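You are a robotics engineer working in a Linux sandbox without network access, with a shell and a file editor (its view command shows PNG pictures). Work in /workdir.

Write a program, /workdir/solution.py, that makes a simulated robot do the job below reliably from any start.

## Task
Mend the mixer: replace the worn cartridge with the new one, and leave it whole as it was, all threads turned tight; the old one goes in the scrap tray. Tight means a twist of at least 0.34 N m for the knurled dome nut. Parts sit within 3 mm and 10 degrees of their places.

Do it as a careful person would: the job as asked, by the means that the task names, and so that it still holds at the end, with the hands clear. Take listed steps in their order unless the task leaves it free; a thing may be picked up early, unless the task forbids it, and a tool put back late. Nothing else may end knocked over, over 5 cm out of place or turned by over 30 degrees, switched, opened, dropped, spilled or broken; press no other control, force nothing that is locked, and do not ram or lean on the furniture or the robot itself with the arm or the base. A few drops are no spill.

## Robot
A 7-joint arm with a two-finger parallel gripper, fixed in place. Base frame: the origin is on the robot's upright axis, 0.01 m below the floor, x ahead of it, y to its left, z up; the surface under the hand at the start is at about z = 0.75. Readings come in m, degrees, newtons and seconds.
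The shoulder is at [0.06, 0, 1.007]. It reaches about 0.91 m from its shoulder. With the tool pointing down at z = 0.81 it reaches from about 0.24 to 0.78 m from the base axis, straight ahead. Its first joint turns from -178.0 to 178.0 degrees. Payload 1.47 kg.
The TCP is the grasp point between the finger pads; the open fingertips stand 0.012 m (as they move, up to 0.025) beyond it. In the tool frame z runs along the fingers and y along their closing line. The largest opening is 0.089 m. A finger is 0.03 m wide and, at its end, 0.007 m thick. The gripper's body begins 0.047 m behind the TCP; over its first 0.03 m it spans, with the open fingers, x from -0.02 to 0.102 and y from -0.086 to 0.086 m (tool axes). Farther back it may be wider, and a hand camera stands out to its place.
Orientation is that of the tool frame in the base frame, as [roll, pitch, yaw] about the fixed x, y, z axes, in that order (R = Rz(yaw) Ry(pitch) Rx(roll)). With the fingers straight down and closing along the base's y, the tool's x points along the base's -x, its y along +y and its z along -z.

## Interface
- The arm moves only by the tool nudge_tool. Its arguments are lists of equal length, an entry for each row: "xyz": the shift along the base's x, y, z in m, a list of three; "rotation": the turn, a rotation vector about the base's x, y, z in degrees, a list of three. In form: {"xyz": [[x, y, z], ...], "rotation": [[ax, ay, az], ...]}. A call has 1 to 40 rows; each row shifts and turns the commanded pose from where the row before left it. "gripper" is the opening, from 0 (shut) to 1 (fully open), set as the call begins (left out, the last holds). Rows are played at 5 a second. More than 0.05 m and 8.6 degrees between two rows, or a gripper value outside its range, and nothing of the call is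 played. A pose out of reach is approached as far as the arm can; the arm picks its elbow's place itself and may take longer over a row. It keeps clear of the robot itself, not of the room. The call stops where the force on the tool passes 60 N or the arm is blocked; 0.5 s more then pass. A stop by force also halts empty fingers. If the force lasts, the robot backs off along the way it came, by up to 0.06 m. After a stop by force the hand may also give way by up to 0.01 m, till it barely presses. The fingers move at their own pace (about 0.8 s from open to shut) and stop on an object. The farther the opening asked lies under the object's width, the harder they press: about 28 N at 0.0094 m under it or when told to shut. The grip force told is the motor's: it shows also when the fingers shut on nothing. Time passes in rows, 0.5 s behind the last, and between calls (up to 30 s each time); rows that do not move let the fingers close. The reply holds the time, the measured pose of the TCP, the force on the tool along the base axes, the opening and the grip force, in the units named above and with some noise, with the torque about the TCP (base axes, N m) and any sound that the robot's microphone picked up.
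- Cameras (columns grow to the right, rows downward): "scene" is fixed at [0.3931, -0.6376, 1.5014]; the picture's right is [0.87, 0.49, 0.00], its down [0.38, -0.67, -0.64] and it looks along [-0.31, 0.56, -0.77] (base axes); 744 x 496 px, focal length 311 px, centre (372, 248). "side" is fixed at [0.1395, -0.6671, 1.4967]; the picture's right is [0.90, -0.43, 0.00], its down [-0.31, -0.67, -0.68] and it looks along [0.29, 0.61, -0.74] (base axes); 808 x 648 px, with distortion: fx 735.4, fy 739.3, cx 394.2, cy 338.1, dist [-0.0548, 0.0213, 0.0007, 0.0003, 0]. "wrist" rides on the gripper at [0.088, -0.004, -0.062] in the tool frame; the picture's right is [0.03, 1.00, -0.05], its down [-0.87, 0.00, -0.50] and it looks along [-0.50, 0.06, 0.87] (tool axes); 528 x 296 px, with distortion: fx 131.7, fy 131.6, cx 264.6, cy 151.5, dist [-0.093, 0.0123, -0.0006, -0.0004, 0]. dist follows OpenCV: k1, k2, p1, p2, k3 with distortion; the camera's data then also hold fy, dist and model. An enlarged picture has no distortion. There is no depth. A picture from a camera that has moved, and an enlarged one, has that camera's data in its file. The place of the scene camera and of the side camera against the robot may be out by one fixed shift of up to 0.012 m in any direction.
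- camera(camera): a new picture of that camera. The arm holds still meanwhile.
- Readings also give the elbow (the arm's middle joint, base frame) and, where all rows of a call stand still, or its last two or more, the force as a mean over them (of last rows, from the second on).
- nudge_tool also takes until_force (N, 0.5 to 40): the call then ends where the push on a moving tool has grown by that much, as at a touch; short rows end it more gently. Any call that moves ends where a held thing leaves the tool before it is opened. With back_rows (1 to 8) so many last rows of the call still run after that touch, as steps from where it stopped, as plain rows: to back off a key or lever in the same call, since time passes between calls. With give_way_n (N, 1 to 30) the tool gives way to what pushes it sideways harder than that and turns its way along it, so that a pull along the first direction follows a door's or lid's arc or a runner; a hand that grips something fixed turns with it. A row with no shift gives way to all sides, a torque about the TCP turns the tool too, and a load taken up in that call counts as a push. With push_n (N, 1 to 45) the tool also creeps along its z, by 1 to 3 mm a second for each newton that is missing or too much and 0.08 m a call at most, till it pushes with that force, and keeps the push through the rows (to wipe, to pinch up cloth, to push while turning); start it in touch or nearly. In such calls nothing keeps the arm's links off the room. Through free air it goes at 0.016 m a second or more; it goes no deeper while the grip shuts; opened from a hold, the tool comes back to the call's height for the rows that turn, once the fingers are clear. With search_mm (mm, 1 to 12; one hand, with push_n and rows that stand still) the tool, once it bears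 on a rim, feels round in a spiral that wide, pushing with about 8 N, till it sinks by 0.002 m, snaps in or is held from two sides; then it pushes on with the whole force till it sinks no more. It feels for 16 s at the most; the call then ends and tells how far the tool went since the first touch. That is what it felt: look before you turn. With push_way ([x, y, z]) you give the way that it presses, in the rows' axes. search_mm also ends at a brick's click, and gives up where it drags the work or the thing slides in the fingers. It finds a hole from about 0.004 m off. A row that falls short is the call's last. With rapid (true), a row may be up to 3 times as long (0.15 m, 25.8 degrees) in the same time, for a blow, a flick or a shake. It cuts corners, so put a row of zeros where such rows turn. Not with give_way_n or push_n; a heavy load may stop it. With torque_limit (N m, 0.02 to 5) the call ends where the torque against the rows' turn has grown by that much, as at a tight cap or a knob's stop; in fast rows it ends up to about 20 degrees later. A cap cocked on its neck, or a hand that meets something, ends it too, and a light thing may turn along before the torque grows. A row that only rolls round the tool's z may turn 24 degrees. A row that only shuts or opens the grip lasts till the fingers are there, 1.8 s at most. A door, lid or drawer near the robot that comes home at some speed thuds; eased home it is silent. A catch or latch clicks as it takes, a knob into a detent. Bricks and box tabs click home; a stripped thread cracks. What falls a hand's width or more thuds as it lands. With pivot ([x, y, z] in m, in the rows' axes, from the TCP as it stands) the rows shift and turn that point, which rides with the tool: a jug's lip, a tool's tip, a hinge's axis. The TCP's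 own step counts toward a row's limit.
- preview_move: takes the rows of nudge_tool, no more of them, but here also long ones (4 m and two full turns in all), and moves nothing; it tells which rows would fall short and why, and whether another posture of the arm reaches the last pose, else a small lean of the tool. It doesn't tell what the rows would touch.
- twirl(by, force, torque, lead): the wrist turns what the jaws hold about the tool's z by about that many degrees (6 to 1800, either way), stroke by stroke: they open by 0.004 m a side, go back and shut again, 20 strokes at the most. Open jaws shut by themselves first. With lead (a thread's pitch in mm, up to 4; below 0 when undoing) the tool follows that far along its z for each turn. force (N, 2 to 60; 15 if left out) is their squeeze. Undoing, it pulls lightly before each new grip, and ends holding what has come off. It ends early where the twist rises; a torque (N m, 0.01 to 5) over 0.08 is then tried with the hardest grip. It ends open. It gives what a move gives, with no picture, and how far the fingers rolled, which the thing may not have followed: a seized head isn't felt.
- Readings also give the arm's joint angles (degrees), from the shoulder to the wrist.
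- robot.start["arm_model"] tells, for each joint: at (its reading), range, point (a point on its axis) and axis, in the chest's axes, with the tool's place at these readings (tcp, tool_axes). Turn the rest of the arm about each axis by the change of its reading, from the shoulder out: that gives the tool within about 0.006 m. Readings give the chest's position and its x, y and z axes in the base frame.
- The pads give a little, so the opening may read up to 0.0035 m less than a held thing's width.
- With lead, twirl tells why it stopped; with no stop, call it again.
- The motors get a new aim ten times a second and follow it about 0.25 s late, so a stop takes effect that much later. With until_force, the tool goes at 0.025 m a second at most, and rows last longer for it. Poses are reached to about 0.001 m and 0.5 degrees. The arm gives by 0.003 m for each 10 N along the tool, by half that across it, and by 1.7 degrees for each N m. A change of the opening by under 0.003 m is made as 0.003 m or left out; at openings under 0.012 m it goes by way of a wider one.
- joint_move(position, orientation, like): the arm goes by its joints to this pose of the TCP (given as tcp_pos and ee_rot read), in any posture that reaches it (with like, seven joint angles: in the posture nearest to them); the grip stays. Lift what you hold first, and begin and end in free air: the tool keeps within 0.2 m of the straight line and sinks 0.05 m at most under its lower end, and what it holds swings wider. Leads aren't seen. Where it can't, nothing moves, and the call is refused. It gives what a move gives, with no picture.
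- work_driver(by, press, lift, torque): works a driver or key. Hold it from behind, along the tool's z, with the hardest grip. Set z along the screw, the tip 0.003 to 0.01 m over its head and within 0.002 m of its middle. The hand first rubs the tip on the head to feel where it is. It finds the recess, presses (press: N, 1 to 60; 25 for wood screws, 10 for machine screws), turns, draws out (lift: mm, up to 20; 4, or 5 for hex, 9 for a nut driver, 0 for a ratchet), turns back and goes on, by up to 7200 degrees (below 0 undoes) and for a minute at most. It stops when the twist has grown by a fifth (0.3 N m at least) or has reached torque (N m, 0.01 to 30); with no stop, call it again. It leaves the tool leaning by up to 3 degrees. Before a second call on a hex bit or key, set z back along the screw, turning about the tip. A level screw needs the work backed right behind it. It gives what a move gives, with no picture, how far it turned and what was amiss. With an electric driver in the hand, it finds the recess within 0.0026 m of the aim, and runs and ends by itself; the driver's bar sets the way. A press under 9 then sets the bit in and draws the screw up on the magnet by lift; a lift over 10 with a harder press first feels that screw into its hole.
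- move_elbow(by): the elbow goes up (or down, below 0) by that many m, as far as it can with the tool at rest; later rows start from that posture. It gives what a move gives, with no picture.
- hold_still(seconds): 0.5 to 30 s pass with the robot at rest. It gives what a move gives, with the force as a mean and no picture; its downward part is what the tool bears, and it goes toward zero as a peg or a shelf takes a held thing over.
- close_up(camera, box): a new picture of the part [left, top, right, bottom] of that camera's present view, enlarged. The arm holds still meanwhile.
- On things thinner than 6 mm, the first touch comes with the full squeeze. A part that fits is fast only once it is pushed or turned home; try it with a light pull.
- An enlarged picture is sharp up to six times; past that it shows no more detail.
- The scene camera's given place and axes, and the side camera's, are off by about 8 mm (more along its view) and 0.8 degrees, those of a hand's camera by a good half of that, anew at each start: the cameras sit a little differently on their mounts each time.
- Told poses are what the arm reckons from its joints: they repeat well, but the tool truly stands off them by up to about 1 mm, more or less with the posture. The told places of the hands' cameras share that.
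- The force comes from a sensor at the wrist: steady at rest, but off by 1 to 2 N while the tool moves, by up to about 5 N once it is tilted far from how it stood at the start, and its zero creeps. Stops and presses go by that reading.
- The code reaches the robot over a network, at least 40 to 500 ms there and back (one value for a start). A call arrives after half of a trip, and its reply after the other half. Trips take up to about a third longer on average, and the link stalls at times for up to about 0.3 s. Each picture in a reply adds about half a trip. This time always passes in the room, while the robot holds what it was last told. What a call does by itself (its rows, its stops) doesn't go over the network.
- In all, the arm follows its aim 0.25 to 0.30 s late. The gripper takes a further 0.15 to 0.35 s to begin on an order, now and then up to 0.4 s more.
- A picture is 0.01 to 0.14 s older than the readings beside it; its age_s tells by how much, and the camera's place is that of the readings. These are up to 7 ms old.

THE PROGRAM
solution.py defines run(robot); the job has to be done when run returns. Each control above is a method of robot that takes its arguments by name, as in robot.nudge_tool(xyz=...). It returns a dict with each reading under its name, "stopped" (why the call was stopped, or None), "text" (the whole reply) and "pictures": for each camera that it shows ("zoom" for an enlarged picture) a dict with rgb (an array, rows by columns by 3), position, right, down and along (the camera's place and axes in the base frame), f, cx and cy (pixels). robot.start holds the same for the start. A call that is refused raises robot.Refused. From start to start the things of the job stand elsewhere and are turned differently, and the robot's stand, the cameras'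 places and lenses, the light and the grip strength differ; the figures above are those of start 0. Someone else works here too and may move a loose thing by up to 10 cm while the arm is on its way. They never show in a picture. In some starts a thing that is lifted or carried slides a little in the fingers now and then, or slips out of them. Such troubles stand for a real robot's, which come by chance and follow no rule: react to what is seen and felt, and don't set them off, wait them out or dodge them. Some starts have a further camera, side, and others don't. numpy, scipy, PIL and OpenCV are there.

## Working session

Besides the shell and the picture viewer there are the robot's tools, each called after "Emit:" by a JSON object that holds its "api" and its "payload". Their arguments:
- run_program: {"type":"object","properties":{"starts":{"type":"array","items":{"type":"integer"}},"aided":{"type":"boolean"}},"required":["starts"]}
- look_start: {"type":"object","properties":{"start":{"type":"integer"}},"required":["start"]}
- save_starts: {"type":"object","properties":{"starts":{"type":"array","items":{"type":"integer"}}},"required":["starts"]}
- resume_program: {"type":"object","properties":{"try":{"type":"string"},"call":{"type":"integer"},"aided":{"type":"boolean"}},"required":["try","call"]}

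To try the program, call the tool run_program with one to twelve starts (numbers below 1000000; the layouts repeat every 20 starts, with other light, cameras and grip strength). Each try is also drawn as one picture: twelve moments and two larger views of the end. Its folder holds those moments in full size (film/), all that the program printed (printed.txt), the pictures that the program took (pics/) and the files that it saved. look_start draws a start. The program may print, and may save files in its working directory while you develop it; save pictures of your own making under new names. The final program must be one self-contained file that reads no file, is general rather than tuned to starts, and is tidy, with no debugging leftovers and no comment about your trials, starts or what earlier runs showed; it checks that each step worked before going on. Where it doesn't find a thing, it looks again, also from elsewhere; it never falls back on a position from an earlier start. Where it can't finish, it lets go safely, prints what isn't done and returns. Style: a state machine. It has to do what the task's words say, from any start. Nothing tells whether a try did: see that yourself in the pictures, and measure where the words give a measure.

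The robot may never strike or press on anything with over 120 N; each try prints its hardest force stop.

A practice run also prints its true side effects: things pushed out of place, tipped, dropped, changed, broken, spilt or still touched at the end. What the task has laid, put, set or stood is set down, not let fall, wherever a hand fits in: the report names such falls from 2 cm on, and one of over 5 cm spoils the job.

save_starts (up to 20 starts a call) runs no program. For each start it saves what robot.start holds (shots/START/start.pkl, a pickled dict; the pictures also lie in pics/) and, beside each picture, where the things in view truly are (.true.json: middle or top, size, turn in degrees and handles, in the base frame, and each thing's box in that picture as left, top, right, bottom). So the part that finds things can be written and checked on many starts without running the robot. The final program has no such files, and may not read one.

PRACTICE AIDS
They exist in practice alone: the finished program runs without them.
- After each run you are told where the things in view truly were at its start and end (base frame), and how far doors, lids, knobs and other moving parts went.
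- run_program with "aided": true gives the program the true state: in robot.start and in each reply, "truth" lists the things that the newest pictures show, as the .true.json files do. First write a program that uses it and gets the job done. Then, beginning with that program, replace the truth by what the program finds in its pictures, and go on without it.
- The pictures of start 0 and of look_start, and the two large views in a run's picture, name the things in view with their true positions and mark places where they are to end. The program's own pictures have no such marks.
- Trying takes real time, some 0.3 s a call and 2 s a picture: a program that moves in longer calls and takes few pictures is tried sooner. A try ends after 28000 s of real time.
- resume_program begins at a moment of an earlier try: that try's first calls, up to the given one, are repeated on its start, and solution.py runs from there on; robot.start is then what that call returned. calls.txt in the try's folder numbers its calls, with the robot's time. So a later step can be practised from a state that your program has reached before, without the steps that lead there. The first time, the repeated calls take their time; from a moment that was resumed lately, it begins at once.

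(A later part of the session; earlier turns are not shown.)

```bash
cd /workdir && cut -c1-210 runs/018_start1/trace.txt
```

```text
   1 find_mixer 
   5 measure_mixer 
  21     feel = True p[481.1 -76.6 917.7] w-0 lean0.1 F[-0.2  0.3  0.7] T[-0.02  0.03  0.01] gap0.0
  23   = fix [ 2.6 -4.3 -1.4  1.7 -3.6 -2.7] s 1.035
  23 survey_table 
  32   find new cartridge
  38       examine = True first 0.55 new cartridge m0.45 at [409.5 157.9 744.8] h-7.5 tilt0 ERR [0.5 0.  0. ] yaw-1 truetilt0
  38 pull_lever 
  40     find_mixer = mixer m0.50 at [478.6 -77.6 740.9] h22.0 tilt0 ERR [0.4 0.7 0.1] yaw0 truetilt0
  45       feel = False p[478.2 -77.9 889. ] w32 lean0.3 F[ 0.6 -0.1  0.1] T[0.08 0.07 0.  ] gap66.1
  45     approach = mixer m0.51 d[ 0.2 -0.1  0. ] p[478.2 -77.9 889. ] w32 lean0.3 F[ 0.6 -0.1  0.1] T[0.08 0.07 0.  ] gap66.1
  54     pull = True p[478.7 -78.  911.4] w32 lean0.2 F[ 0.3  0.  -2.1] T[ 0.06 -0.02  0.  ] gap43.2
  54 lay_aside 
  54   lay 
  58       feel = True p[ 613.1 -271.8  764.8] w-0 lean0.1 F[-0.1 -0.2  0.4] T[0.06 0.04 0.  ] gap43.2
  60     = p[ 613.2 -271.8  815. ] w-0 lean0.1 F[-0.4 -0.1  2.3] T[0.07 0.03 0.  ] gap65.3
  60 check_off lever
  60   find lever
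  67       examine = True first 0.53 lever m0.44 at [ 614.3 -272.2  740.2] h-25.9 tilt0 ERR [ 0.   0.4 -0.1] yaw0 truetilt0
  67 unscrew_nut 
  69     find_mixer = mixer m0.47 at [478.3 -78.  740.9] h22.1 tilt0 ERR [0.1 0.3 0.1] yaw0 truetilt0
  74       feel = False p[478.8 -78.  853.6] w32 lean0.2 F[-0.3 -0.6  0.5] T[0.06 0.   0.  ] gap76.3
  74     approach = mixer m0.44 d[-0.2  0.1  0. ] p[478.8 -78.  853.6] w32 lean0.2 F[-0.3 -0.6  0.5] T[0.06 0.   0.  ] gap76.3
  81       press = 15.0 True p[478.1 -77.7 853. ] w-135 lean0.1 F[ 0.4 -0.2 14.3] T[0.09 0.15 0.03] gap53.6
  86       press = 0.0 True p[477.3 -78.  852.8] w-95 lean0.1 F[-1.6  1.6 -0.5] T[0.13 0.42 0.02] gap53.6
  86     stroke = 40 True nut z -0.3 p[477.3 -78.  852.8] w-95 lean0.1 F[-1.6  1.6 -0.5] T[0.13 0.42 0.02] gap53.6
  91       press = 0.0 True p[477.7 -77.6 852.5] w-135 lean0.1 F[-2.   1.3  0.3] T[ 0.11 -0.06 -0.01] gap53.9
  93       press = 0.0 True p[477.8 -77.9 853.5] w135 lean0.1 F[-3.3  0.8  0.8] T[ 0.02 -0.03  0.01] gap53.9
  93     stroke = 270 True nut z 0.7 p[477.8 -77.9 853.5] w135 lean0.1 F[-3.3  0.8  0.8] T[ 0.02 -0.03  0.01] gap53.9
  97       press = 0.0 True p[480.9 -78.2 853.4] w135 lean0.3 F[ 2.8 -0.8  0.6] T[0.   0.25 0.01] gap53.9
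  97     pull = False p[480.9 -78.2 853.4] w135 lean0.3 F[ 2.8 -0.8  0.6] T[0.   0.25 0.01] gap53.9
 102       press = 0.0 True p[478.8 -78.6 854.5] w-135 lean0.3 F[ 3.2 -2.7  0.2] T[0.08 0.06 0.  ] gap53.9
 105       press = 0.0 True p[476.2 -74.8 855.8] w134 lean0.3 F[ 0.9  3.8 -0.6] T[ 0.16  0.13 -0.03] gap53.9
 105     stroke = 270 True nut z 2.0 p[476.2 -74.8 855.8] w134 lean0.3 F[ 0.9  3.8 -0.6] T[ 0.16  0.13 -0.03] gap53.9
 110       press = 0.0 True p[480.3 -78.1 855.7] w135 lean0.2 F[ 3.6 -0.4 -0.8] T[-0.23  0.18  0.01] gap53.9
 110     pull = False p[480.3 -78.1 855.7] w135 lean0.2 F[ 3.6 -0.4 -0.8] T[-0.23  0.18  0.01] gap53.9
 115       press = 0.0 True p[479.6 -80.2 856.1] w-135 lean0.1 F[ 1.2 -4.   1.1] T[0.06 0.07 0.01] gap53.9
 118       press = 0.0 True p[476.6 -75.6 857.4] w134 lean0.3 F[-1.5  3.8  0.3] T[ 0.12  0.07 -0.03] gap53.9
 118     stroke = 270 True nut z 3.2 p[476.6 -75.6 857.4] w134 lean0.3 F[-1.5  3.8  0.3] T[ 0.12  0.07 -0.03] gap53.9
 123       press = 0.0 True p[480.8 -78.4 857.2] w135 lean0.4 F[ 2.8 -0.2  1.1] T[-0.1   0.03  0.02] gap53.9
 123     pull = False p[480.8 -78.4 857.2] w135 lean0.4 F[ 2.8 -0.2  1.1] T[-0.1   0.03  0.02] gap53.9
 128       press = 0.0 True p[479.5 -80.4 857.5] w-135 lean0.3 F[ 2.4 -4.9  0.4] T[-0.08 -0.11  0.01] gap53.9
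 130       press = 0.0 True p[477.3 -75.7 857.9] w135 lean0.3 F[-2.2  3.2  1.5] T[0.07 0.04 0.  ] gap53.9
 130     stroke = 270 True nut z 3.6 p[477.3 -75.7 857.9] w135 lean0.3 F[-2.2  3.2  1.5] T[0.07 0.04 0.  ] gap53.9
 132     pull = True p[478.9 -78.4 866.8] w135 lean0.4 F[ 0.2 -0.4 -0.6] T[0.01 0.08 0.01] gap53.9
 132 lay_aside 
 132   lay 
 136       feel = True p[571.8 193.1 763.5] w0 lean0.1 F[ 0.1 -0.4  1. ] T[0.05 0.02 0.01] gap53.9
 138     = p[571.1 192.6 813.4] w0 lean0.1 F[-0.1 -0.1  1. ] T[-0.02  0.01  0.01] gap76.0
 138 check_off nut
 138   find nut
 145       examine = True first 0.57 nut m0.55 at [569.8 192.6 740.9] h1.3 tilt0 ERR [-0.2 -0.4  0.5] yaw95 truetilt0
 145 pull_worn 
 147     find_mixer = mixer m0.48 at [478.3 -77.  740.9] h23.0 tilt0 ERR [ 0.4 -0.2  0.1] yaw0 truetilt0
 152       feel = False p[478.3 -76.7 885.7] w33 lean0.1 F[0.1 0.4 0.2] T[-0.07  0.04  0.  ] gap31.6
 152     approach = mixer m0.48 d[ 0.1 -0.2  0. ] p[478.3 -76.7 885.7] w33 lean0.1 F[0.1 0.4 0.2] T[-0.07  0.04  0.  ] gap31.6
 163     pull = True p[479.1 -77.4 912.4] w33 lean0.4 F[-0.1  0.4 -0.6] T[-0.03 -0.03  0.  ] gap9.3
 163 scrap_worn 
 168     find_tray = [ 0.424 -0.402  0.741] [0.424, -0.403, 0.744]
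 168   lay 
 171       feel = True p[ 425.1 -403.3  818.1] w-0 lean0.1 F[ 0.2 -0.   0.7] T[ 0.    0.03 -0.01] gap9.3
 173     = p[ 424.7 -402.6  868.2] w-0 lean0.1 F[0.  0.4 1. ] T[-0.03 -0.   -0.01] gap31.3
 173   find worn cartridge
 182       examine = True first 0.59 worn cartridge m0.44 at [ 425.3 -402.8  744.7] h42.7 tilt0 ERR [ 0.5 -1.5 -0.1] yaw91 truetilt0
 184     find_tray = [ 0.424 -0.402  0.741] [0.424, -0.403, 0.744]
 184 insert_new 
 184   find new cartridge
 190       examine = True first 0.56 new cartridge m0.43 at [409.5 157.8 744.5] h-6.4 tilt0 ERR [ 0.5 -0.1 -0.3] yaw1 truetilt0
 195       feel = False p[409.8 157.5 819.5] w-31 lean0.0 F[-0.3 -0.5  0.1] T[ 0.1  -0.03  0.  ] gap31.3
 195     approach = new cartridge m0.57 d[ 0.3 -0.3  0. ] p[409.8 157.5 819.5] w-31 lean0.0 F[-0.3 -0.5  0.1] T[ 0.1  -0.03  0.  ] gap31.3
 197     pull = True p[410.9 157.7 822.4] w-31 lean0.0 F[-0.3 -0.2 -0.5] T[ 0.06 -0.01  0.  ] gap9.3
 197   fit new cartridge 0.017
 200       find_mixer = mixer m0.47 at [478.6 -76.8 740.9] h23.0 tilt0 ERR [0.6 0.  0.1] yaw0 truetilt0
 202       feel = True p[478.9 -77.  894. ] w33 lean0.1 F[ 0.9  0.  -3.7] T[-0.05 -0.06  0.  ] gap9.3
 203       check_hold = slide 0.9 new cartridge m0.43 at [478.6 -77.  818.9] h22.7 tilt0 ERR [-0.5  0.6  0.1] yaw1 truetilt0
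 203     = over seat 6.9 p[478.9 -77.  894. ] w33 lean0.1 F[ 0.9  0.  -3.7] T[-0.05 -0.06  0.  ] gap9.3
 204   push_home 0.1369
 209       feel = True p[479.3 -77.4 913.3] w33 lean0.0 F[-0.1 -0.1  0.4] T[0.01 0.01 0.  ] gap0.0
 214       press = 25 True p[479.6 -78.  906.6] w33 lean0.3 F[-0.7 -1.7 23.6] T[-0.01  0.01  0.04] gap0.0
 218       press = 1.0 True p[478.8 -77.8 907.3] w33 lean0.3 F[-0.4  0.1  0.5] T[-0.01 -0.04  0.  ] gap0.0
 220       feel = True p[479.3 -77.6 907. ] w33 lean0.2 F[-0.3 -0.   0.7] T[0.04 0.01 0.  ] gap0.0
 220     = over -0.0 ['pop']
 220 start_nut 
 220   find nut
 229       examine = True first 0.55 nut m0.57 at [569.9 192.6 740.8] h6.3 tilt0 ERR [-0.1 -0.4  0.3] yaw100 truetilt0
 234       feel = False p[569.4 192.8 765.4] w-35 lean0.1 F[-0.1 -0.   0.1] T[0.   0.05 0.  ] gap76.0
 234     approach = nut m0.47 d[ 0.6 -0.2  0. ] p[569.4 192.8 765.4] w-35 lean0.1 F[-0.1 -0.   0.1] T[0.   0.05 0.  ] gap76.0
 236     pull = True p[570.5 192.6 770. ] w-35 lean0.1 F[-0.2 -0.1 -0.7] T[0.05 0.04 0.  ] gap52.8
 236   fit nut 0.0065
 239       find_mixer = mixer m0.50 at [478.3 -77.1 740.9] h23.1 tilt0 ERR [ 0.4 -0.3  0.1] yaw0 truetilt0
 241       feel = True p[478.3 -77.5 859.7] w33 lean0.2 F[ 2.1 -0.6 -4. ] T[0.09 0.05 0.02] gap53.1
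 242       check_hold = slide -0.3 nut m0.39 at [478.7 -77.3 835.9] h22.7 tilt0 ERR [-0.3 -0.3 -0.5] yaw80 truetilt0
 245       feel = True p[478.8 -77.  859.5] w33 lean0.2 F[ 0.5 -0.3  1.2] T[ 0.05  0.09 -0.01] gap52.8
 246       check_hold = slide 1.8 nut m0.47 at [479.3 -76.8 833.6] h22.7 tilt0 ERR [ 0.2  0.2 -0.8] yaw80 truetilt0
 246     = over seat 4.7 p[478.8 -77.  859.5] w33 lean0.2 F[ 0.5 -0.3  1.2] T[ 0.05  0.09 -0.01] gap52.8
 249       press = 6.0 True p[478.9 -76.6 855.6] w135 lean0.1 F[1.3 0.  4.1] T[0.07 0.09 0.  ] gap53.6
 253       press = 0.0 True p[478.7 -77.5 854.7] w-135 lean0.2 F[-0.2 -2.3 -0.5] T[-0.05 -0.01  0.  ] gap53.6
 253     stroke = -270 True nut z 3.2 p[478.7 -77.5 854.7] w-135 lean0.2 F[-0.2 -2.3 -0.5] T[-0.05 -0.01  0.  ] gap53.6
 253 screw_nut 
 259       press = 10.0 True p[478.8 -76.7 856.2] w135 lean0.1 F[ 0.8 -1.2 10.2] T[-0.07  0.07  0.01] gap53.6
 264       press = 0.0 True p[478.5 -77.8 854.8] w-135 lean0.0 F[ 1.9 -3.9  1.1] T[0.02 0.   0.02] gap53.6
 264     stroke = -270 True nut z 1.8 p[478.5 -77.8 854.8] w-135 lean0.0 F[ 1.9 -3.9  1.1] T[0.02 0.   0.02] gap53.6
 270       press = 10.0 True p[478.5 -76.7 855.3] w135 lean0.1 F[-1.6 -0.2 11.2] T[ 0.09 -0.09  0.01] gap53.6
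 274       press = 0.0 True p[478.3 -77.6 853.9] w-135 lean0.1 F[ 2.  -2.9  1.2] T[-0.09  0.05 -0.04] gap53.6
 274     stroke = -270 True nut z 0.3 p[478.3 -77.6 853.9] w-135 lean0.1 F[ 2.  -2.9  1.2] T[-0.09  0.05 -0.04] gap53.6
 280       press = 10.0 True p[478.1 -76.8 852.9] w135 lean0.2 F[-0.8 -0.2  9.2] T[ 0.07 -0.08  0.03] gap53.6
 285       press = 0.0 True p[477.8 -77.2 851.3] w-135 lean0.4 F[0.1 0.4 0.3] T[ 0.01  0.16 -0.04] gap53.6
 285     stroke = -270 True nut z -1.2 p[477.8 -77.2 851.3] w-135 lean0.4 F[0.1 0.4 0.3] T[ 0.01  0.16 -0.04] gap53.6
 291       press = 10.0 True p[477.9 -77.3 852. ] w135 lean0.1 F[-0.2  0.2  9.1] T[-0.18  0.22 -0.03] gap53.6
 293       press = 0.0 True p[478.1 -77.7 850.8] w6 lean0.2 F[-2.1  1.3  1.2] T[-0.11  0.28 -0.28] gap53.1
 293     stroke = -270 False nut z -2.5 p[478.1 -77.7 850.8] w6 lean0.2 F[-2.1  1.3  1.2] T[-0.11  0.28 -0.28] gap53.1
 294 tighten_nut 
 297     find_mixer = mixer m0.44 at [477.8 -77.7 740.9] h87.2 tilt0 ERR [0.1 0.7 0.1] yaw-1 truetilt0
 302       feel = False p[477.3 -78.3 873.1] w98 lean0.1 F[ 0.4  0.1 -0.2] T[-0.08  0.01  0.  ] gap76.8
 302     approach = mixer m0.41 d[-0.2 -0.   0. ] p[477.3 -78.3 873.1] w98 lean0.1 F[ 0.4  0.1 -0.2] T[-0.08  0.01  0.  ] gap76.8
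 302   wrench -1
 312       press = 28.0 True p[478.5 -77.6 875.7] w13 lean0.1 F[-0.4 -0.5 27.9] T[-0.08  0.02  0.01] gap51.6
 366       press = 0.0 True p[476.8 -77.5 857.2] w-2 lean0.1 F[ 0.2 -0.3 -0. ] T[-0.22  0.01 -0.21] gap53.6
 367     = 0.32999999999999996
 367   !! tighten_nut: the twist reached only 0.33 N m gap 0.0739 F [-0.4 -0.4 -0.6  0.  -0.1  0. ]
 367 recover 
 369 screw_nut 
 372     find_mixer = mixer m0.46 at [477.2 -77.6 740.9] h87.1 tilt0 ERR [ 0.5 -0.2  0.1] yaw0 truetilt0
 377       feel = False p[476.9 -77.4 853.1] w98 lean0.0 F[-0.2  0.2  0.3] T[-0.04 -0.02  0.  ] gap76.0
 377     approach = mixer m0.40 d[0.2 0.2 0. ] p[476.9 -77.4 853.1] w98 lean0.0 F[-0.2  0.2  0.3] T[-0.04 -0.02  0.  ] gap76.0
 383       press = 10.0 True p[477.7 -78.2 852.6] w136 lean0.3 F[-1.2 -0.4  8.4] T[ 0.16 -0.34  0.11] gap53.6
 385       press = 0.0 True p[476.9 -78.3 851.8] w135 lean0.1 F[-2.1 -0.  -0. ] T[0.01 0.01 0.02] gap53.6
 385     stroke = -270 False nut z -0.9 p[476.9 -78.3 851.8] w135 lean0.1 F[-2.1 -0.  -0. ] T[0.01 0.01 0.02] gap53.6
 386 tighten_nut 
 389     find_mixer = mixer m0.45 at [476.7 -77.5 740.9] h88.4 tilt0 ERR [-0.3 -0.1  0.1] yaw-1 truetilt0
 394       feel = False p[476.6 -77.6 873.1] w100 lean0.2 F[0.  0.1 0.4] T[0.   0.06 0.  ] gap76.8
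 394     approach = mixer m0.40 d[-0.1 -0.3  0. ] p[476.6 -77.6 873.1] w100 lean0.2 F[0.  0.1 0.4] T[0.   0.06 0.  ] gap76.8
 394   wrench -1
 404       press = 36.0 True p[477.1 -77.6 873.8] w13 lean0.2 F[-0.2 -0.7 34.1] T[0.01 0.02 0.27] gap51.9
 428       press = 0.0 True p[476.1 -77.8 861.4] w8 lean0.2 F[-1.1  1.2 -2.2] T[-0.35  0.1  -0.37] gap53.1
 429     = 0.2125
 429   !! tighten_nut: the twist reached only 0.21 N m gap 0.0737 F [-0.3 -0.1 -1.   0.   0.   0. ]
 429 recover 
 431 screw_nut 
 434     find_mixer = mixer m0.45 at [477.1 -78.  740.9] h88.5 tilt0 ERR [0.2 0.3 0.1] yaw-0 truetilt0
 439       feel = False p[477.  -77.8 853.1] w100 lean0.1 F[-0.2 -0.2  0.1] T[0.   0.04 0.  ] gap75.7
 439     approach = mixer m0.40 d[0.  0.1 0. ] p[477.  -77.8 853.1] w100 lean0.1 F[-0.2 -0.2  0.1] T[0.   0.04 0.  ] gap75.7
 445       press = 10.0 True p[477.4 -78.8 853.1] w136 lean0.1 F[ 1.9 -1.5  7.8] T[0.05 0.02 0.14] gap53.6
 447       press = 0.0 True p[476.5 -78.5 852.6] w135 lean0.0 F[-2.2  1.   0.2] T[-0.09  0.15 -0.2 ] gap53.6
 447     stroke = -270 False nut z -0.6 p[476.5 -78.5 852.6] w135 lean0.0 F[-2.2  1.   0.2] T[-0.09  0.15 -0.2 ] gap53.6
 448 tighten_nut 
 451     find_mixer = mixer m0.45 at [476.7 -78.4 740.9] h89.6 tilt0 ERR [ 0.5 -0.1  0.1] yaw-0 truetilt0
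 456       feel = False p[476.6 -78.3 873.4] w101 lean0.1 F[ 0.1 -0.3  0.2] T[0.07 0.04 0.  ] gap77.1
 456     approach = mixer m0.41 d[-0.1  0.2  0. ] p[476.6 -78.3 873.4] w101 lean0.1 F[ 0.1 -0.3  0.2] T[0.07 0.04 0.  ] gap77.1
 456   wrench -1
 468       press = 44.0 True p[477.  -78.  872.9] w13 lean0.3 F[-2.4  1.3 43.8] T[-0.24  0.14  0.03] gap52.8
 482       press = 0.0 True p[476.1 -78.  860. ] w10 lean0.3 F[-3.6 -0.1 -1.6] T[-0.6  -0.08 -0.23] gap53.1
 483     = 0.17250000000000001
 483   !! tighten_nut: the twist reached only 0.17 N m gap 0.0737 F [-0.6 -0.2  0.   0.   0.  -0. ]
 483 recover 
 485 screw_nut 
 488     find_mixer = mixer m0.46 at [478.5 -78.  740.9] h89.9 tilt0 ERR [-0.6  0.3  0.1] yaw-0 truetilt0
 493       feel = False p[478.6 -78.2 853.4] w101 lean0.1 F[ 0.1 -0.5  0.5] T[ 0.04  0.09 -0.01] gap75.7
 493     approach = mixer m0.40 d[0.2 0.2 0. ] p[478.6 -78.2 853.4] w101 lean0.1 F[ 0.1 -0.5  0.5] T[ 0.04  0.09 -0.01] gap75.7
 499       press = 10.0 True p[478.5 -78.  852.6] w136 lean0.3 F[ 1.  -1.4 10.1] T[-0.05  0.29  0.1 ] gap53.6
 501       press = 0.0 True p[477.9 -78.  852.1] w135 lean0.2 F[-2.2  0.5  0.4] T[-0.1   0.15 -0.28] gap53.6
 501     stroke = -270 False nut z -0.6 p[477.9 -78.  852.1] w135 lean0.2 F[-2.2  0.5  0.4] T[-0.1   0.15 -0.28] gap53.6
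 502 tighten_nut 
 505     find_mixer = mixer m0.44 at [478.1 -78.2 740.9] h91.0 tilt0 ERR [-0.3  0.1  0.1] yaw0 truetilt0
 510       feel = False p[479.1 -78.  873.4] w102 lean0.2 F[0.  0.4 0.4] T[-0.05  0.06 -0.01] gap77.1
 510     approach = mixer m0.41 d[-0. -0.  0.] p[479.1 -78.  873.4] w102 lean0.2 F[0.  0.4 0.4] T[-0.05  0.06 -0.01] gap77.1
 510   wrench -1
 520       press = 44 True p[477.9 -77.5 872.3] w13 lean0.9 F[-1.5  2.5 42.8] T[-0.33  0.09  0.08] gap53.1
 534       press = 0.0 True p[476.9 -78.1 858.9] w10 lean0.5 F[-2.1 -0.2  0.4] T[0.6  0.09 0.21] gap53.1
 535     = 0.005000000000000001
 535   !! tighten_nut: the twist reached only 0.01 N m gap 0.0737 F [-0.3  0.1 -1.3  0.   0.1 -0. ]
 535 recover 
 537 screw_nut 
 540     find_mixer = mixer m0.44 at [480.4 -78.1 740.9] h91.0 tilt0 ERR [-0.   0.2  0.1] yaw0 truetilt0
 545       feel = False p[480.8 -78.6 852.9] w102 lean0.3 F[-0.3 -0.1  0.3] T[ 0.05 -0.03  0.  ] gap75.7
 545     approach = mixer m0.40 d[0.1 0.1 0. ] p[480.8 -78.6 852.9] w102 lean0.3 F[-0.3 -0.1  0.3] T[ 0.05 -0.03  0.  ] gap75.7
 551       press = 10.0 True p[480. -78. 853.] w136 lean0.2 F[-1.  -0.2  8.1] T[ 0.21 -0.31  0.06] gap53.6
 553       press = 0.0 True p[479.8 -77.7 852.1] w135 lean0.1 F[-1.6 -0.3 -0.4] T[ 0.27 -0.12  0.01] gap53.9
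 553     stroke = -270 False nut z -1.0 p[479.8 -77.7 852.1] w135 lean0.1 F[-1.6 -0.3 -0.4] T[ 0.27 -0.12  0.01] gap53.9
 554 tighten_nut 
 557     find_mixer = mixer m0.45 at [480.  -78.4 740.9] h92.7 tilt0 ERR [-0.4 -0.   0.1] yaw-0 truetilt0
 562       feel = False p[480.1 -79.3 873. ] w104 lean0.0 F[ 0.  -0.1 -0.4] T[ 0.03  0.02 -0.01] gap77.1
 562     approach = mixer m0.40 d[0.  0.1 0. ] p[480.1 -79.3 873. ] w104 lean0.0 F[ 0.  -0.1 -0.4] T[ 0.03  0.02 -0.01] gap77.1
 562   wrench -1
 576       press = 44 True p[478.7 -78.7 850.6] w13 lean0.3 F[-6.1  1.7 44.4] T[ 0.17 -0.02 -0.15] gap53.1
 593       press = 0.0 True p[480.4 -78.4 850.6] w11 lean0.4 F[-1.3 -0.4  0. ] T[0.53 0.17 0.1 ] gap53.1
 594     = 1.0387499999999998
 594 fit_lever 
 594   find lever
 601       examine = True first 0.55 lever m0.47 at [ 614.2 -272.1  740. ] h-25.8 tilt0 ERR [-0.1  0.5 -0.4] yaw0 truetilt0
 605     !! approach: the lever has moved gap 0.0655 F [ 0.4  0.2 -0.1  0.   0.1  0. ]
 605 recover 
 607 fit_lever 
 607   find lever
 622       examine = True first 0.51 lever m0.48 at [ 599.6 -344.7  740.2] h-6.3 tilt0 ERR [ 0.2 -0.  -0.2] yaw-0 truetilt0
 627       feel = False p[ 599.8 -344.6  765.6] w27 lean0.3 F[-0.5  0.1 -0.2] T[0.04 0.   0.  ] gap65.5
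 627     approach = lever m0.52 d[ 0.6 -0.5  0. ] p[ 599.8 -344.6  765.6] w27 lean0.3 F[-0.5  0.1 -0.2] T[0.04 0.   0.  ] gap65.5
 629     pull = True p[ 600.3 -345.2  770.3] w27 lean0.2 F[-0.6 -0.2 -2.2] T[ 0.07 -0.09  0.  ] gap43.2
 629   fit lever 0.007
 632       find_mixer = mixer m0.44 at [481.7 -78.8 740.9] h92.5 tilt0 ERR [ 0.1 -0.4  0.1] yaw-0 truetilt0
 634       feel = True p[482.5 -78.7 905.6] w105 lean0.5 F[-0.1 -0.   0.2] T[0.02 0.   0.01] gap43.2
 635       check_hold = slide 1.0 lever m0.37 at [482.5 -78.9 879.6] h93.4 tilt0 ERR [-0.6  0.5 -0.8] yaw-1 truetilt1
 638       feel = True p[481.6 -77.7 891.4] w105 lean0.5 F[-0.7  0.4  2.2] T[-0.09 -0.02  0.  ] gap43.2
 639       check_hold = slide 1.1 lever m0.31 at [481.6 -77.9 865.2] h93.4 tilt0 ERR [-0.5  0.5 -1.1] yaw-1 truetilt1
 639     = over seat 1.5 p[481.6 -77.7 891.4] w105 lean0.5 F[-0.7  0.4  2.2] T[-0.09 -0.02  0.  ] gap43.2
 642     press = 12.0 True p[481.4 -77.4 891.2] w105 lean0.6 F[ 0.2 -1.  12.5] T[-0.13  0.06 -0.01] gap43.2
 645     press = 0.0 True p[481.5 -77.4 891.4] w105 lean0.7 F[-0.1 -2.  -0.1] T[-0.02  0.   -0.01] gap43.2
 646   push_home 0.1472
 651       feel = True p[482.2 -76.3 918.9] w104 lean0.4 F[-0.1  0.2  0.8] T[-0.02  0.05  0.01] gap0.0
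 655       press = 25 True p[482.1 -76.3 918.5] w104 lean0.2 F[ 0.9 -0.2 24. ] T[-0.01  0.03  0.01] gap0.0
 660       press = 1.0 True p[481.  -76.1 918.9] w104 lean0.1 F[-0.1  0.4  0.6] T[-0.04  0.01  0.01] gap0.0
 662       feel = True p[481.5 -76.6 918.8] w104 lean0.0 F[-0.3  0.5  0.7] T[-0.03 -0.03  0.01] gap0.0
 668       press = 40 True p[481.6 -76.7 917.6] w104 lean0.2 F[-2.3 -0.9 39.9] T[0.1  0.08 0.03] gap0.0
 674       press = 1.0 True p[481.  -76.3 917.5] w104 lean0.2 F[ 0.  -0.2  1. ] T[ 0.07 -0.03  0.01] gap0.0
 676       feel = True p[481.4 -76.6 917.4] w104 lean0.2 F[-0.2  0.1  0.2] T[0.01 0.03 0.01] gap0.0
 676     = over -0.3 ['snap']
 676 inspect 
 680     find_mixer = mixer m0.50 at [481.4 -78.6 740.9] h92.6 tilt0 ERR [-0.  -0.2  0.1] yaw-0 truetilt0
```

```bash
cd /workdir && cat > lc.py <<'E'
import pickle,sys,numpy as np
np.set_printoptions(suppress=True,linewidth=200)
L=pickle.load(open(f'runs/{sys.argv[1]}/log.pkl','rb'))
a,b=int(sys.argv[2]),int(sys.argv[3])
for e in L:
    if a<=e['n']<=b:
        k=e['args']; s=''
        if e['call']=='nudge_tool':
            s=f"n{len(k['xyz'])} d{np.round(np.sum(k['xyz'],0)*1000,1)} r{np.sum(k['rotation'],0)[2]:.1f} "+' '.join(f'{x}={y}' for x,y in k.items() if x not in('xyz','rotation'))
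        else: s=e['call']+' '+' '.join(f'{x}={y}' for x,y in k.items() if x not in('box','camera'))
        T={t['name']:t for t in e.get('truth') or []}
        tt=' '.join(f"{n[:7]}:{T[n]['yaw']}" for n in('mixer body','knurled dome nut') if n in T)
        if 'tcp_pos' in e: print(e['n'],f"t{e['t']:.1f}",s,'|',np.round(np.array(e['tcp_pos'])*1000,1),e['ee_rot'][2],'F',e['contact_force'],'T',e['wrist_torque'],f"g{e['finger_gap']*1000:.1f}",(e['stopped'] or '')[:30],e.get('heard',''),tt)
E
python3 lc.py 018_start1 274 345
```

```text
274 t616.6 n4 d[ 1.2 -0.2  0.8] r0.0  | [478.3 -77.6 853.9] -145.5 F [1.3, -3.6, 0.1] T [-0.03, -0.05, -0.02] g53.6   mixer b:-3.0 knurled:-172.0
275 t618.4 n3 d[0. 0. 0.] r0.0 gripper=0.7413539090127199 | [478.2 -77.  854.9] -145.5 F [-0.7, -0.3, 0.0] T [0.03, -0.08, 0.0] g66.1   mixer b:-3.0 knurled:-172.0
276 t622.3 n15 d[0. 0. 0.] r270.0  | [478.2 -76.9 854.9] 124.4 F [-0.8, -0.3, 0.2] T [0.03, -0.11, 0.01] g66.1   mixer b:-3.0 knurled:-172.0
277 t623.8 n3 d[ 0.1 -0.2 -1.6] r0.0  | [478.  -76.9 852.7] 124.3 F [-1.3, -0.3, 0.1] T [0.03, -0.18, 0.01] g66.1   mixer b:-3.0 knurled:-172.0
278 t626.2 n3 d[0. 0. 0.] r0.0 gripper=0.0 | [478.2 -76.8 853. ] 124.4 F [-3.2, -0.7, 2.8] T [-0.28, 0.3, -0.02] g53.6   mixer b:-3.0 knurled:-172.0
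279 t628.3 n6 d[-1.5  0.2 -5.2] r0.0  | [478.1 -76.7 852.9] 124.4 F [-3.7, 0.3, 9.2] T [0.02, -0.21, -0.04] g53.6   mixer b:-3.0 knurled:-172.0
280 t629.9 n4 d[-1.2  0.2  0.1] r0.0  | [478.1 -76.8 852.9] 124.4 F [0.4, -0.3, 6.4] T [0.13, -0.18, 0.05] g53.6   mixer b:-3.0 knurled:-172.0
281 t640.8 n40 d[ 0.   0.  -1.1] r-270.0 torque_limit=0.12 | [478.3 -77.3 851.2] -145.6 F [1.1, -1.1, 5.3] T [0.2, -0.23, 0.05] g53.6   mixer b:-3.0 knurled:-83.0
282 t641.8 n1 d[0. 0. 0.] r0.0 torque_limit=0.12 | [478.3 -77.3 851.2] -145.6 F [1.1, -1.1, 5.2] T [0.04, -0.22, 0.04] g53.6   mixer b:-3.0 knurled:-83.0
283 t643.8 n6 d[ 1.9 -0.3  4. ] r0.0  | [478.3 -77.3 851.2] -145.6 F [1.1, -2.0, 2.2] T [0.18, -0.15, 0.05] g53.6   mixer b:-3.0 knurled:-83.0
284 t645.7 n5 d[ 0.4 -0.1  2. ] r0.0  | [477.8 -77.  851.2] -145.6 F [1.6, -1.4, 0.0] T [-0.08, -0.06, -0.01] g53.6   mixer b:-3.0 knurled:-83.0
285 t648.1 n4 d[0.3 0.  0.7] r0.0  | [477.8 -77.2 851.3] -145.6 F [-1.1, 0.9, -3.5] T [0.07, 0.06, -0.02] g53.6   mixer b:-3.0 knurled:-83.0
286 t651.5 n3 d[0. 0. 0.] r0.0 gripper=0.7413539090127199 | [477.6 -77.1 850.3] -145.6 F [-0.7, -0.5, 0.2] T [0.07, -0.1, 0.01] g66.1   mixer b:-3.0 knurled:-83.0
287 t655.3 n15 d[0. 0. 0.] r270.0  | [478.6 -76.7 853.9] 124.4 F [-0.8, -0.4, 0.3] T [0.06, -0.11, 0.0] g66.1   mixer b:-3.0 knurled:-83.0
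288 t656.8 n3 d[-0.3 -0.4 -2.1] r0.0  | [477.7 -77.7 852.2] 124.3 F [-0.6, -0.2, 0.3] T [0.02, -0.08, 0.01] g66.1   mixer b:-3.0 knurled:-83.0
289 t658.8 n3 d[0. 0. 0.] r0.0 gripper=0.0 | [478.  -77.4 852.1] 124.4 F [0.1, 0.3, 0.8] T [-0.19, 0.49, 0.02] g53.6   mixer b:-3.0 knurled:-83.0
290 t660.9 n6 d[-1.5  0.2 -5.2] r0.0  | [477.9 -77.3 852. ] 124.5 F [-3.2, 0.9, 9.9] T [0.15, 0.08, 0.05] g53.6   mixer b:-3.0 knurled:-83.0
291 t662.5 n4 d[-1.2  0.2  0.1] r0.0  | [477.9 -77.3 852. ] 124.4 F [-2.1, -0.1, 9.9] T [-0.12, 0.12, -0.01] g53.6   mixer b:-3.0 knurled:-83.0
292 t667.3 n40 d[ 0.   0.  -1.1] r-270.0 torque_limit=0.12 | [478.1 -77.6 850.7] -5.0 F [-2.3, 0.2, 0.5] T [0.1, -0.08, -0.33] g53.1 stopped in row 21: the torque   mixer b:-3.0 knurled:144.0
293 t669.0 n4 d[-0.2  0.   0.9] r0.0  | [478.1 -77.7 850.8] -4.7 F [-3.4, 1.3, 0.3] T [-0.05, 0.18, -0.26] g53.1   mixer b:-3.0 knurled:144.0
294 t671.1 n3 d[0. 0. 0.] r0.0 gripper=0.83144399910281 | [478.6 -77.7 851.8] -4.7 F [-0.4, -0.3, 0.3] T [0.04, -0.04, 0.01] g73.7   mixer b:-2.0 knurled:144.0
295 t673.1 n6 d[-0.5  0.1 96.5] r0.0  | [478.3 -77.8 948.8] -4.7 F [-0.3, 0.1, 0.0] T [-0.01, -0.02, 0.01] g73.7   mixer b:-2.0 knurled:144.0
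296 t675.2 n6 d[ 0.   0.7 -0.5] r28.1  | [478.2 -77.6 947.6] 23.5 F [-0.6, -0.4, 0.0] T [0.06, -0.07, 0.0] g73.7   mixer b:-2.0 knurled:144.0
298 t679.4 n10 d[-0.4 -0.1  0.7] r64.1  | [478.6 -76.8 948.3] 87.7 F [-0.7, -0.3, 0.0] T [0.04, -0.09, 0.01] g73.7   mixer b:-2.0 knurled:144.0
299 t680.9 n3 d[0. 0. 0.] r0.0 gripper=0.8539665216253325 | [478.5 -76.8 948.3] 87.6 F [-0.8, -0.2, 0.0] T [0.02, -0.1, 0.01] g76.8   mixer b:-2.0 knurled:144.0
300 t682.5 n4 d[ -0.7  -0.9 -25.3] r0.0  | [477.4 -77.5 923.5] 87.6 F [-0.3, -0.4, 0.2] T [0.06, -0.03, 0.01] g76.8   mixer b:-2.0 knurled:144.0
302 t688.4 n23 d[  0.4  -0.2 -50.5] r0.0 until_force=4.0 | [477.3 -78.3 873.1] 87.6 F [-0.2, 0.0, 0.0] T [-0.02, -0.02, 0.01] g76.8   mixer b:-2.0 knurled:144.0
303 t690.5 n3 d[0. 0. 0.] r0.0 gripper=0.7413539090127199 | [477.4 -78.3 872.3] 87.6 F [-0.7, -0.3, 0.3] T [0.04, -0.08, 0.02] g65.5   mixer b:-2.0 knurled:144.0
304 t693.9 n13 d[0.4 0.6 2.7] r-85.8  | [478.3 -77.1 875.7] 1.9 F [-0.7, -0.6, -0.3] T [0.09, -0.08, 0.01] g65.5   mixer b:-2.0 knurled:144.0
305 t696.5 n3 d[0. 0. 0.] r0.0 gripper=0.0 | [478.3 -77.6 876. ] 1.9 F [-0.6, -0.9, 0.2] T [-0.01, -0.03, -0.05] g51.3   mixer b:-3.0 knurled:144.0
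306 t698.6 n6 d[-1.   0.1 -5.2] r0.0  | [478.3 -77.6 876.1] 2.1 F [-3.9, -0.4, 11.2] T [0.59, -0.06, 0.33] g51.3   mixer b:-3.0 knurled:144.0
307 t700.6 n6 d[-2.8  0.4 -5.3] r0.0  | [478.4 -77.6 876.1] 2.1 F [-1.4, -0.9, 16.9] T [0.26, -0.05, 0.43] g51.3   mixer b:-3.0 knurled:144.0
308 t702.6 n6 d[-1.6  0.2 -5.2] r0.0  | [478.3 -77.6 876. ] 2.0 F [-4.0, -0.3, 26.5] T [-0.01, 0.05, 0.12] g51.3   mixer b:-3.0 knurled:144.0
309 t704.3 n4 d[-1.6  0.2 -1.2] r0.0  | [478.5 -77.6 875.9] 2.1 F [0.4, -1.0, 26.0] T [-0.05, -0.02, -0.07] g51.3   mixer b:-3.0 knurled:144.0
310 t705.9 n4 d[ 0.1  0.  -1.5] r0.0  | [478.5 -77.6 875.8] 2.1 F [-2.3, -0.5, 30.3] T [0.18, -0.06, 0.06] g51.3   mixer b:-3.0 knurled:144.0
311 t707.6 n4 d[-0.5  0.1  1.2] r0.0  | [478.5 -77.6 875.8] 2.2 F [-1.0, -0.8, 28.4] T [0.09, -0.02, 0.0] g51.6   mixer b:-3.0 knurled:144.0
312 t709.2 n4 d[ 0.2  0.  -0.1] r0.0  | [478.5 -77.6 875.7] 2.2 F [-0.9, -0.6, 28.0] T [-0.02, -0.01, 0.02] g51.6   mixer b:-3.0 knurled:144.0
313 t710.9 n4 d[0. 0. 0.] r-3.0  | [478.4 -77.7 874.8] 0.1 F [-0.2, -1.3, 26.2] T [0.01, -0.04, 0.54] g51.9   mixer b:-3.0 knurled:143.0
314 t711.9 n1 d[0. 0. 0.] r0.0  | [478.4 -77.7 874.8] 0.0 F [-0.5, -1.3, 25.8] T [0.02, -0.08, 0.47] g51.9   mixer b:-3.0 knurled:143.0
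315 t712.9 n1 d[0. 0. 0.] r0.0  | [478.4 -77.7 874.8] -0.1 F [-0.4, -1.5, 25.8] T [0.06, -0.07, 0.44] g51.9   mixer b:-3.0 knurled:143.0
316 t714.0 n1 d[0. 0. 0.] r0.0  | [478.4 -77.7 874.8] -0.1 F [-0.2, -1.3, 26.0] T [0.04, -0.05, 0.37] g51.9   mixer b:-3.0 knurled:143.0
317 t715.0 n1 d[0. 0. 0.] r0.0  | [478.4 -77.7 874.8] -0.2 F [-0.2, -1.0, 25.6] T [0.12, -0.09, 0.48] g51.9   mixer b:-3.0 knurled:143.0
318 t716.0 n1 d[0. 0. 0.] r0.0  | [478.4 -77.7 874.7] -0.4 F [-0.1, -1.3, 25.6] T [-0.07, -0.03, 0.12] g51.9   mixer b:-3.0 knurled:143.0
319 t717.0 n1 d[0. 0. 0.] r0.0  | [478.4 -77.8 874.6] -0.4 F [0.0, -1.1, 25.4] T [-0.15, -0.02, 0.08] g51.9   mixer b:-3.0 knurled:143.0
320 t718.1 n1 d[0. 0. 0.] r0.0  | [478.4 -77.8 874.5] -0.5 F [0.2, -1.4, 25.0] T [-0.04, -0.04, 0.03] g51.9   mixer b:-3.0 knurled:143.0
321 t719.1 n1 d[0. 0. 0.] r0.0  | [478.4 -77.8 874.4] -0.5 F [0.3, -0.9, 25.2] T [0.29, -0.11, 0.32] g51.9   mixer b:-3.0 knurled:143.0
322 t721.0 n5 d[ 0.4 -0.1 -2.1] r0.0  | [478.4 -77.8 874.3] -0.6 F [-1.0, -0.8, 28.1] T [0.07, -0.04, 0.09] g52.5   mixer b:-3.0 knurled:143.0
323 t722.6 n4 d[0. 0. 0.] r-3.0  | [478.4 -77.7 873.5] -2.9 F [-0.7, -1.3, 27.0] T [0.01, -0.05, 0.47] g52.8   mixer b:-3.0 knurled:143.0
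324 t723.7 n1 d[0. 0. 0.] r0.0  | [478.4 -77.7 873.5] -3.0 F [-0.7, -1.4, 26.9] T [0.01, -0.06, 0.42] g52.8   mixer b:-3.0 knurled:143.0
325 t724.8 n1 d[0. 0. 0.] r0.0  | [478.4 -77.7 873.5] -3.1 F [-0.7, -1.2, 26.9] T [0.01, -0.05, 0.39] g52.8   mixer b:-3.0 knurled:143.0
326 t725.8 n1 d[0. 0. 0.] r0.0  | [478.4 -77.7 873.5] -3.2 F [-0.6, -1.2, 26.9] T [0.02, -0.04, 0.39] g52.8   mixer b:-3.0 knurled:143.0
327 t726.9 n1 d[0. 0. 0.] r0.0  | [478.4 -77.7 873.5] -3.2 F [-0.7, -1.4, 26.9] T [0.15, -0.08, 0.41] g52.8   mixer b:-3.0 knurled:143.0
328 t727.9 n1 d[0. 0. 0.] r0.0  | [478.4 -77.8 873.5] -3.3 F [-0.6, -1.2, 26.7] T [0.1, -0.08, 0.38] g52.8   mixer b:-3.0 knurled:143.0
329 t728.9 n1 d[0. 0. 0.] r0.0  | [478.4 -77.8 873.4] -3.4 F [-0.4, -0.8, 26.5] T [0.1, -0.09, 0.36] g52.8   mixer b:-3.0 knurled:143.0
330 t730.0 n1 d[0. 0. 0.] r0.0  | [478.4 -77.8 873.3] -3.5 F [-0.4, -1.0, 26.8] T [-0.17, -0.02, 0.06] g53.1   mixer b:-3.0 knurled:142.0
331 t731.1 n1 d[0. 0. 0.] r0.0  | [478.4 -77.8 873.2] -3.6 F [-0.2, -0.7, 26.1] T [0.12, -0.09, 0.31] g53.1   mixer b:-3.0 knurled:142.0
332 t732.8 n4 d[-0.2  0.  -1.2] r0.0  | [478.5 -77.8 873.1] -3.6 F [-1.2, -0.8, 28.3] T [0.11, -0.06, 0.2] g53.1   mixer b:-3.0 knurled:142.0
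333 t734.4 n4 d[0. 0. 0.] r-3.0  | [478.5 -77.7 872.2] -6.1 F [-0.1, -0.9, 26.7] T [0.11, -0.07, 0.52] g53.6   mixer b:-3.0 knurled:142.0
334 t735.5 n1 d[0. 0. 0.] r0.0  | [478.5 -77.7 872.1] -6.3 F [-0.5, -1.0, 26.9] T [0.05, -0.12, 0.25] g53.6   mixer b:-3.0 knurled:142.0
335 t736.5 n1 d[0. 0. 0.] r0.0  | [478.5 -77.7 872.1] -6.4 F [-0.3, -0.9, 27.1] T [-0.09, -0.05, 0.21] g53.6   mixer b:-3.0 knurled:142.0
336 t737.5 n1 d[0. 0. 0.] r0.0  | [478.6 -77.7 872. ] -6.5 F [-0.1, -1.4, 26.7] T [-0.26, -0.01, -0.03] g53.6   mixer b:-3.0 knurled:142.0
337 t738.6 n1 d[0. 0. 0.] r0.0  | [478.6 -77.6 871.9] -6.6 F [-0.1, -0.8, 26.5] T [-0.14, -0.07, 0.18] g53.6   mixer b:-3.0 knurled:142.0
338 t739.6 n1 d[0. 0. 0.] r0.0  | [478.6 -77.6 871.8] -6.6 F [0.0, -0.5, 26.1] T [-0.27, -0.06, 0.15] g53.6   mixer b:-3.0 knurled:142.0
339 t740.7 n1 d[0. 0. 0.] r0.0  | [478.6 -77.6 871.8] -6.6 F [0.0, -0.4, 26.4] T [-0.3, -0.07, 0.17] g53.6   mixer b:-3.0 knurled:142.0
340 t741.8 n1 d[0. 0. 0.] r0.0  | [478.6 -77.6 871.7] -6.6 F [0.2, -0.7, 26.5] T [-0.24, -0.03, 0.11] g53.6   mixer b:-3.0 knurled:142.0
341 t742.8 n1 d[0. 0. 0.] r0.0  | [478.6 -77.6 871.7] -6.6 F [0.2, -0.3, 26.2] T [-0.42, -0.02, 0.07] g53.6   mixer b:-3.0 knurled:142.0
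342 t744.5 n4 d[ 0.   0.  -1.3] r-0.0  | [477.8 -77.9 866.5] -7.0 F [2.0, -1.3, 19.3] T [0.04, -0.13, 0.09] g53.6   mixer b:-3.0 knurled:142.0
343 t746.1 n4 d[0. 0. 0.] r-3.0  | [477.6 -78.  864.7] -9.3 F [2.0, -2.2, 15.8] T [0.06, -0.15, 0.41] g53.6   mixer b:-3.0 knurled:142.0
344 t747.2 n1 d[0. 0. 0.] r0.0  | [477.6 -78.  864.6] -9.4 F [2.1, -2.2, 16.0] T [0.09, -0.15, 0.38] g53.6   mixer b:-3.0 knurled:142.0
345 t748.4 n1 d[0. 0. 0.] r0.0  | [477.5 -78.  864.6] -9.5 F [2.2, -1.9, 15.8] T [0.01, -0.13, 0.35] g53.6   mixer b:-3.0 knurled:142.0
```

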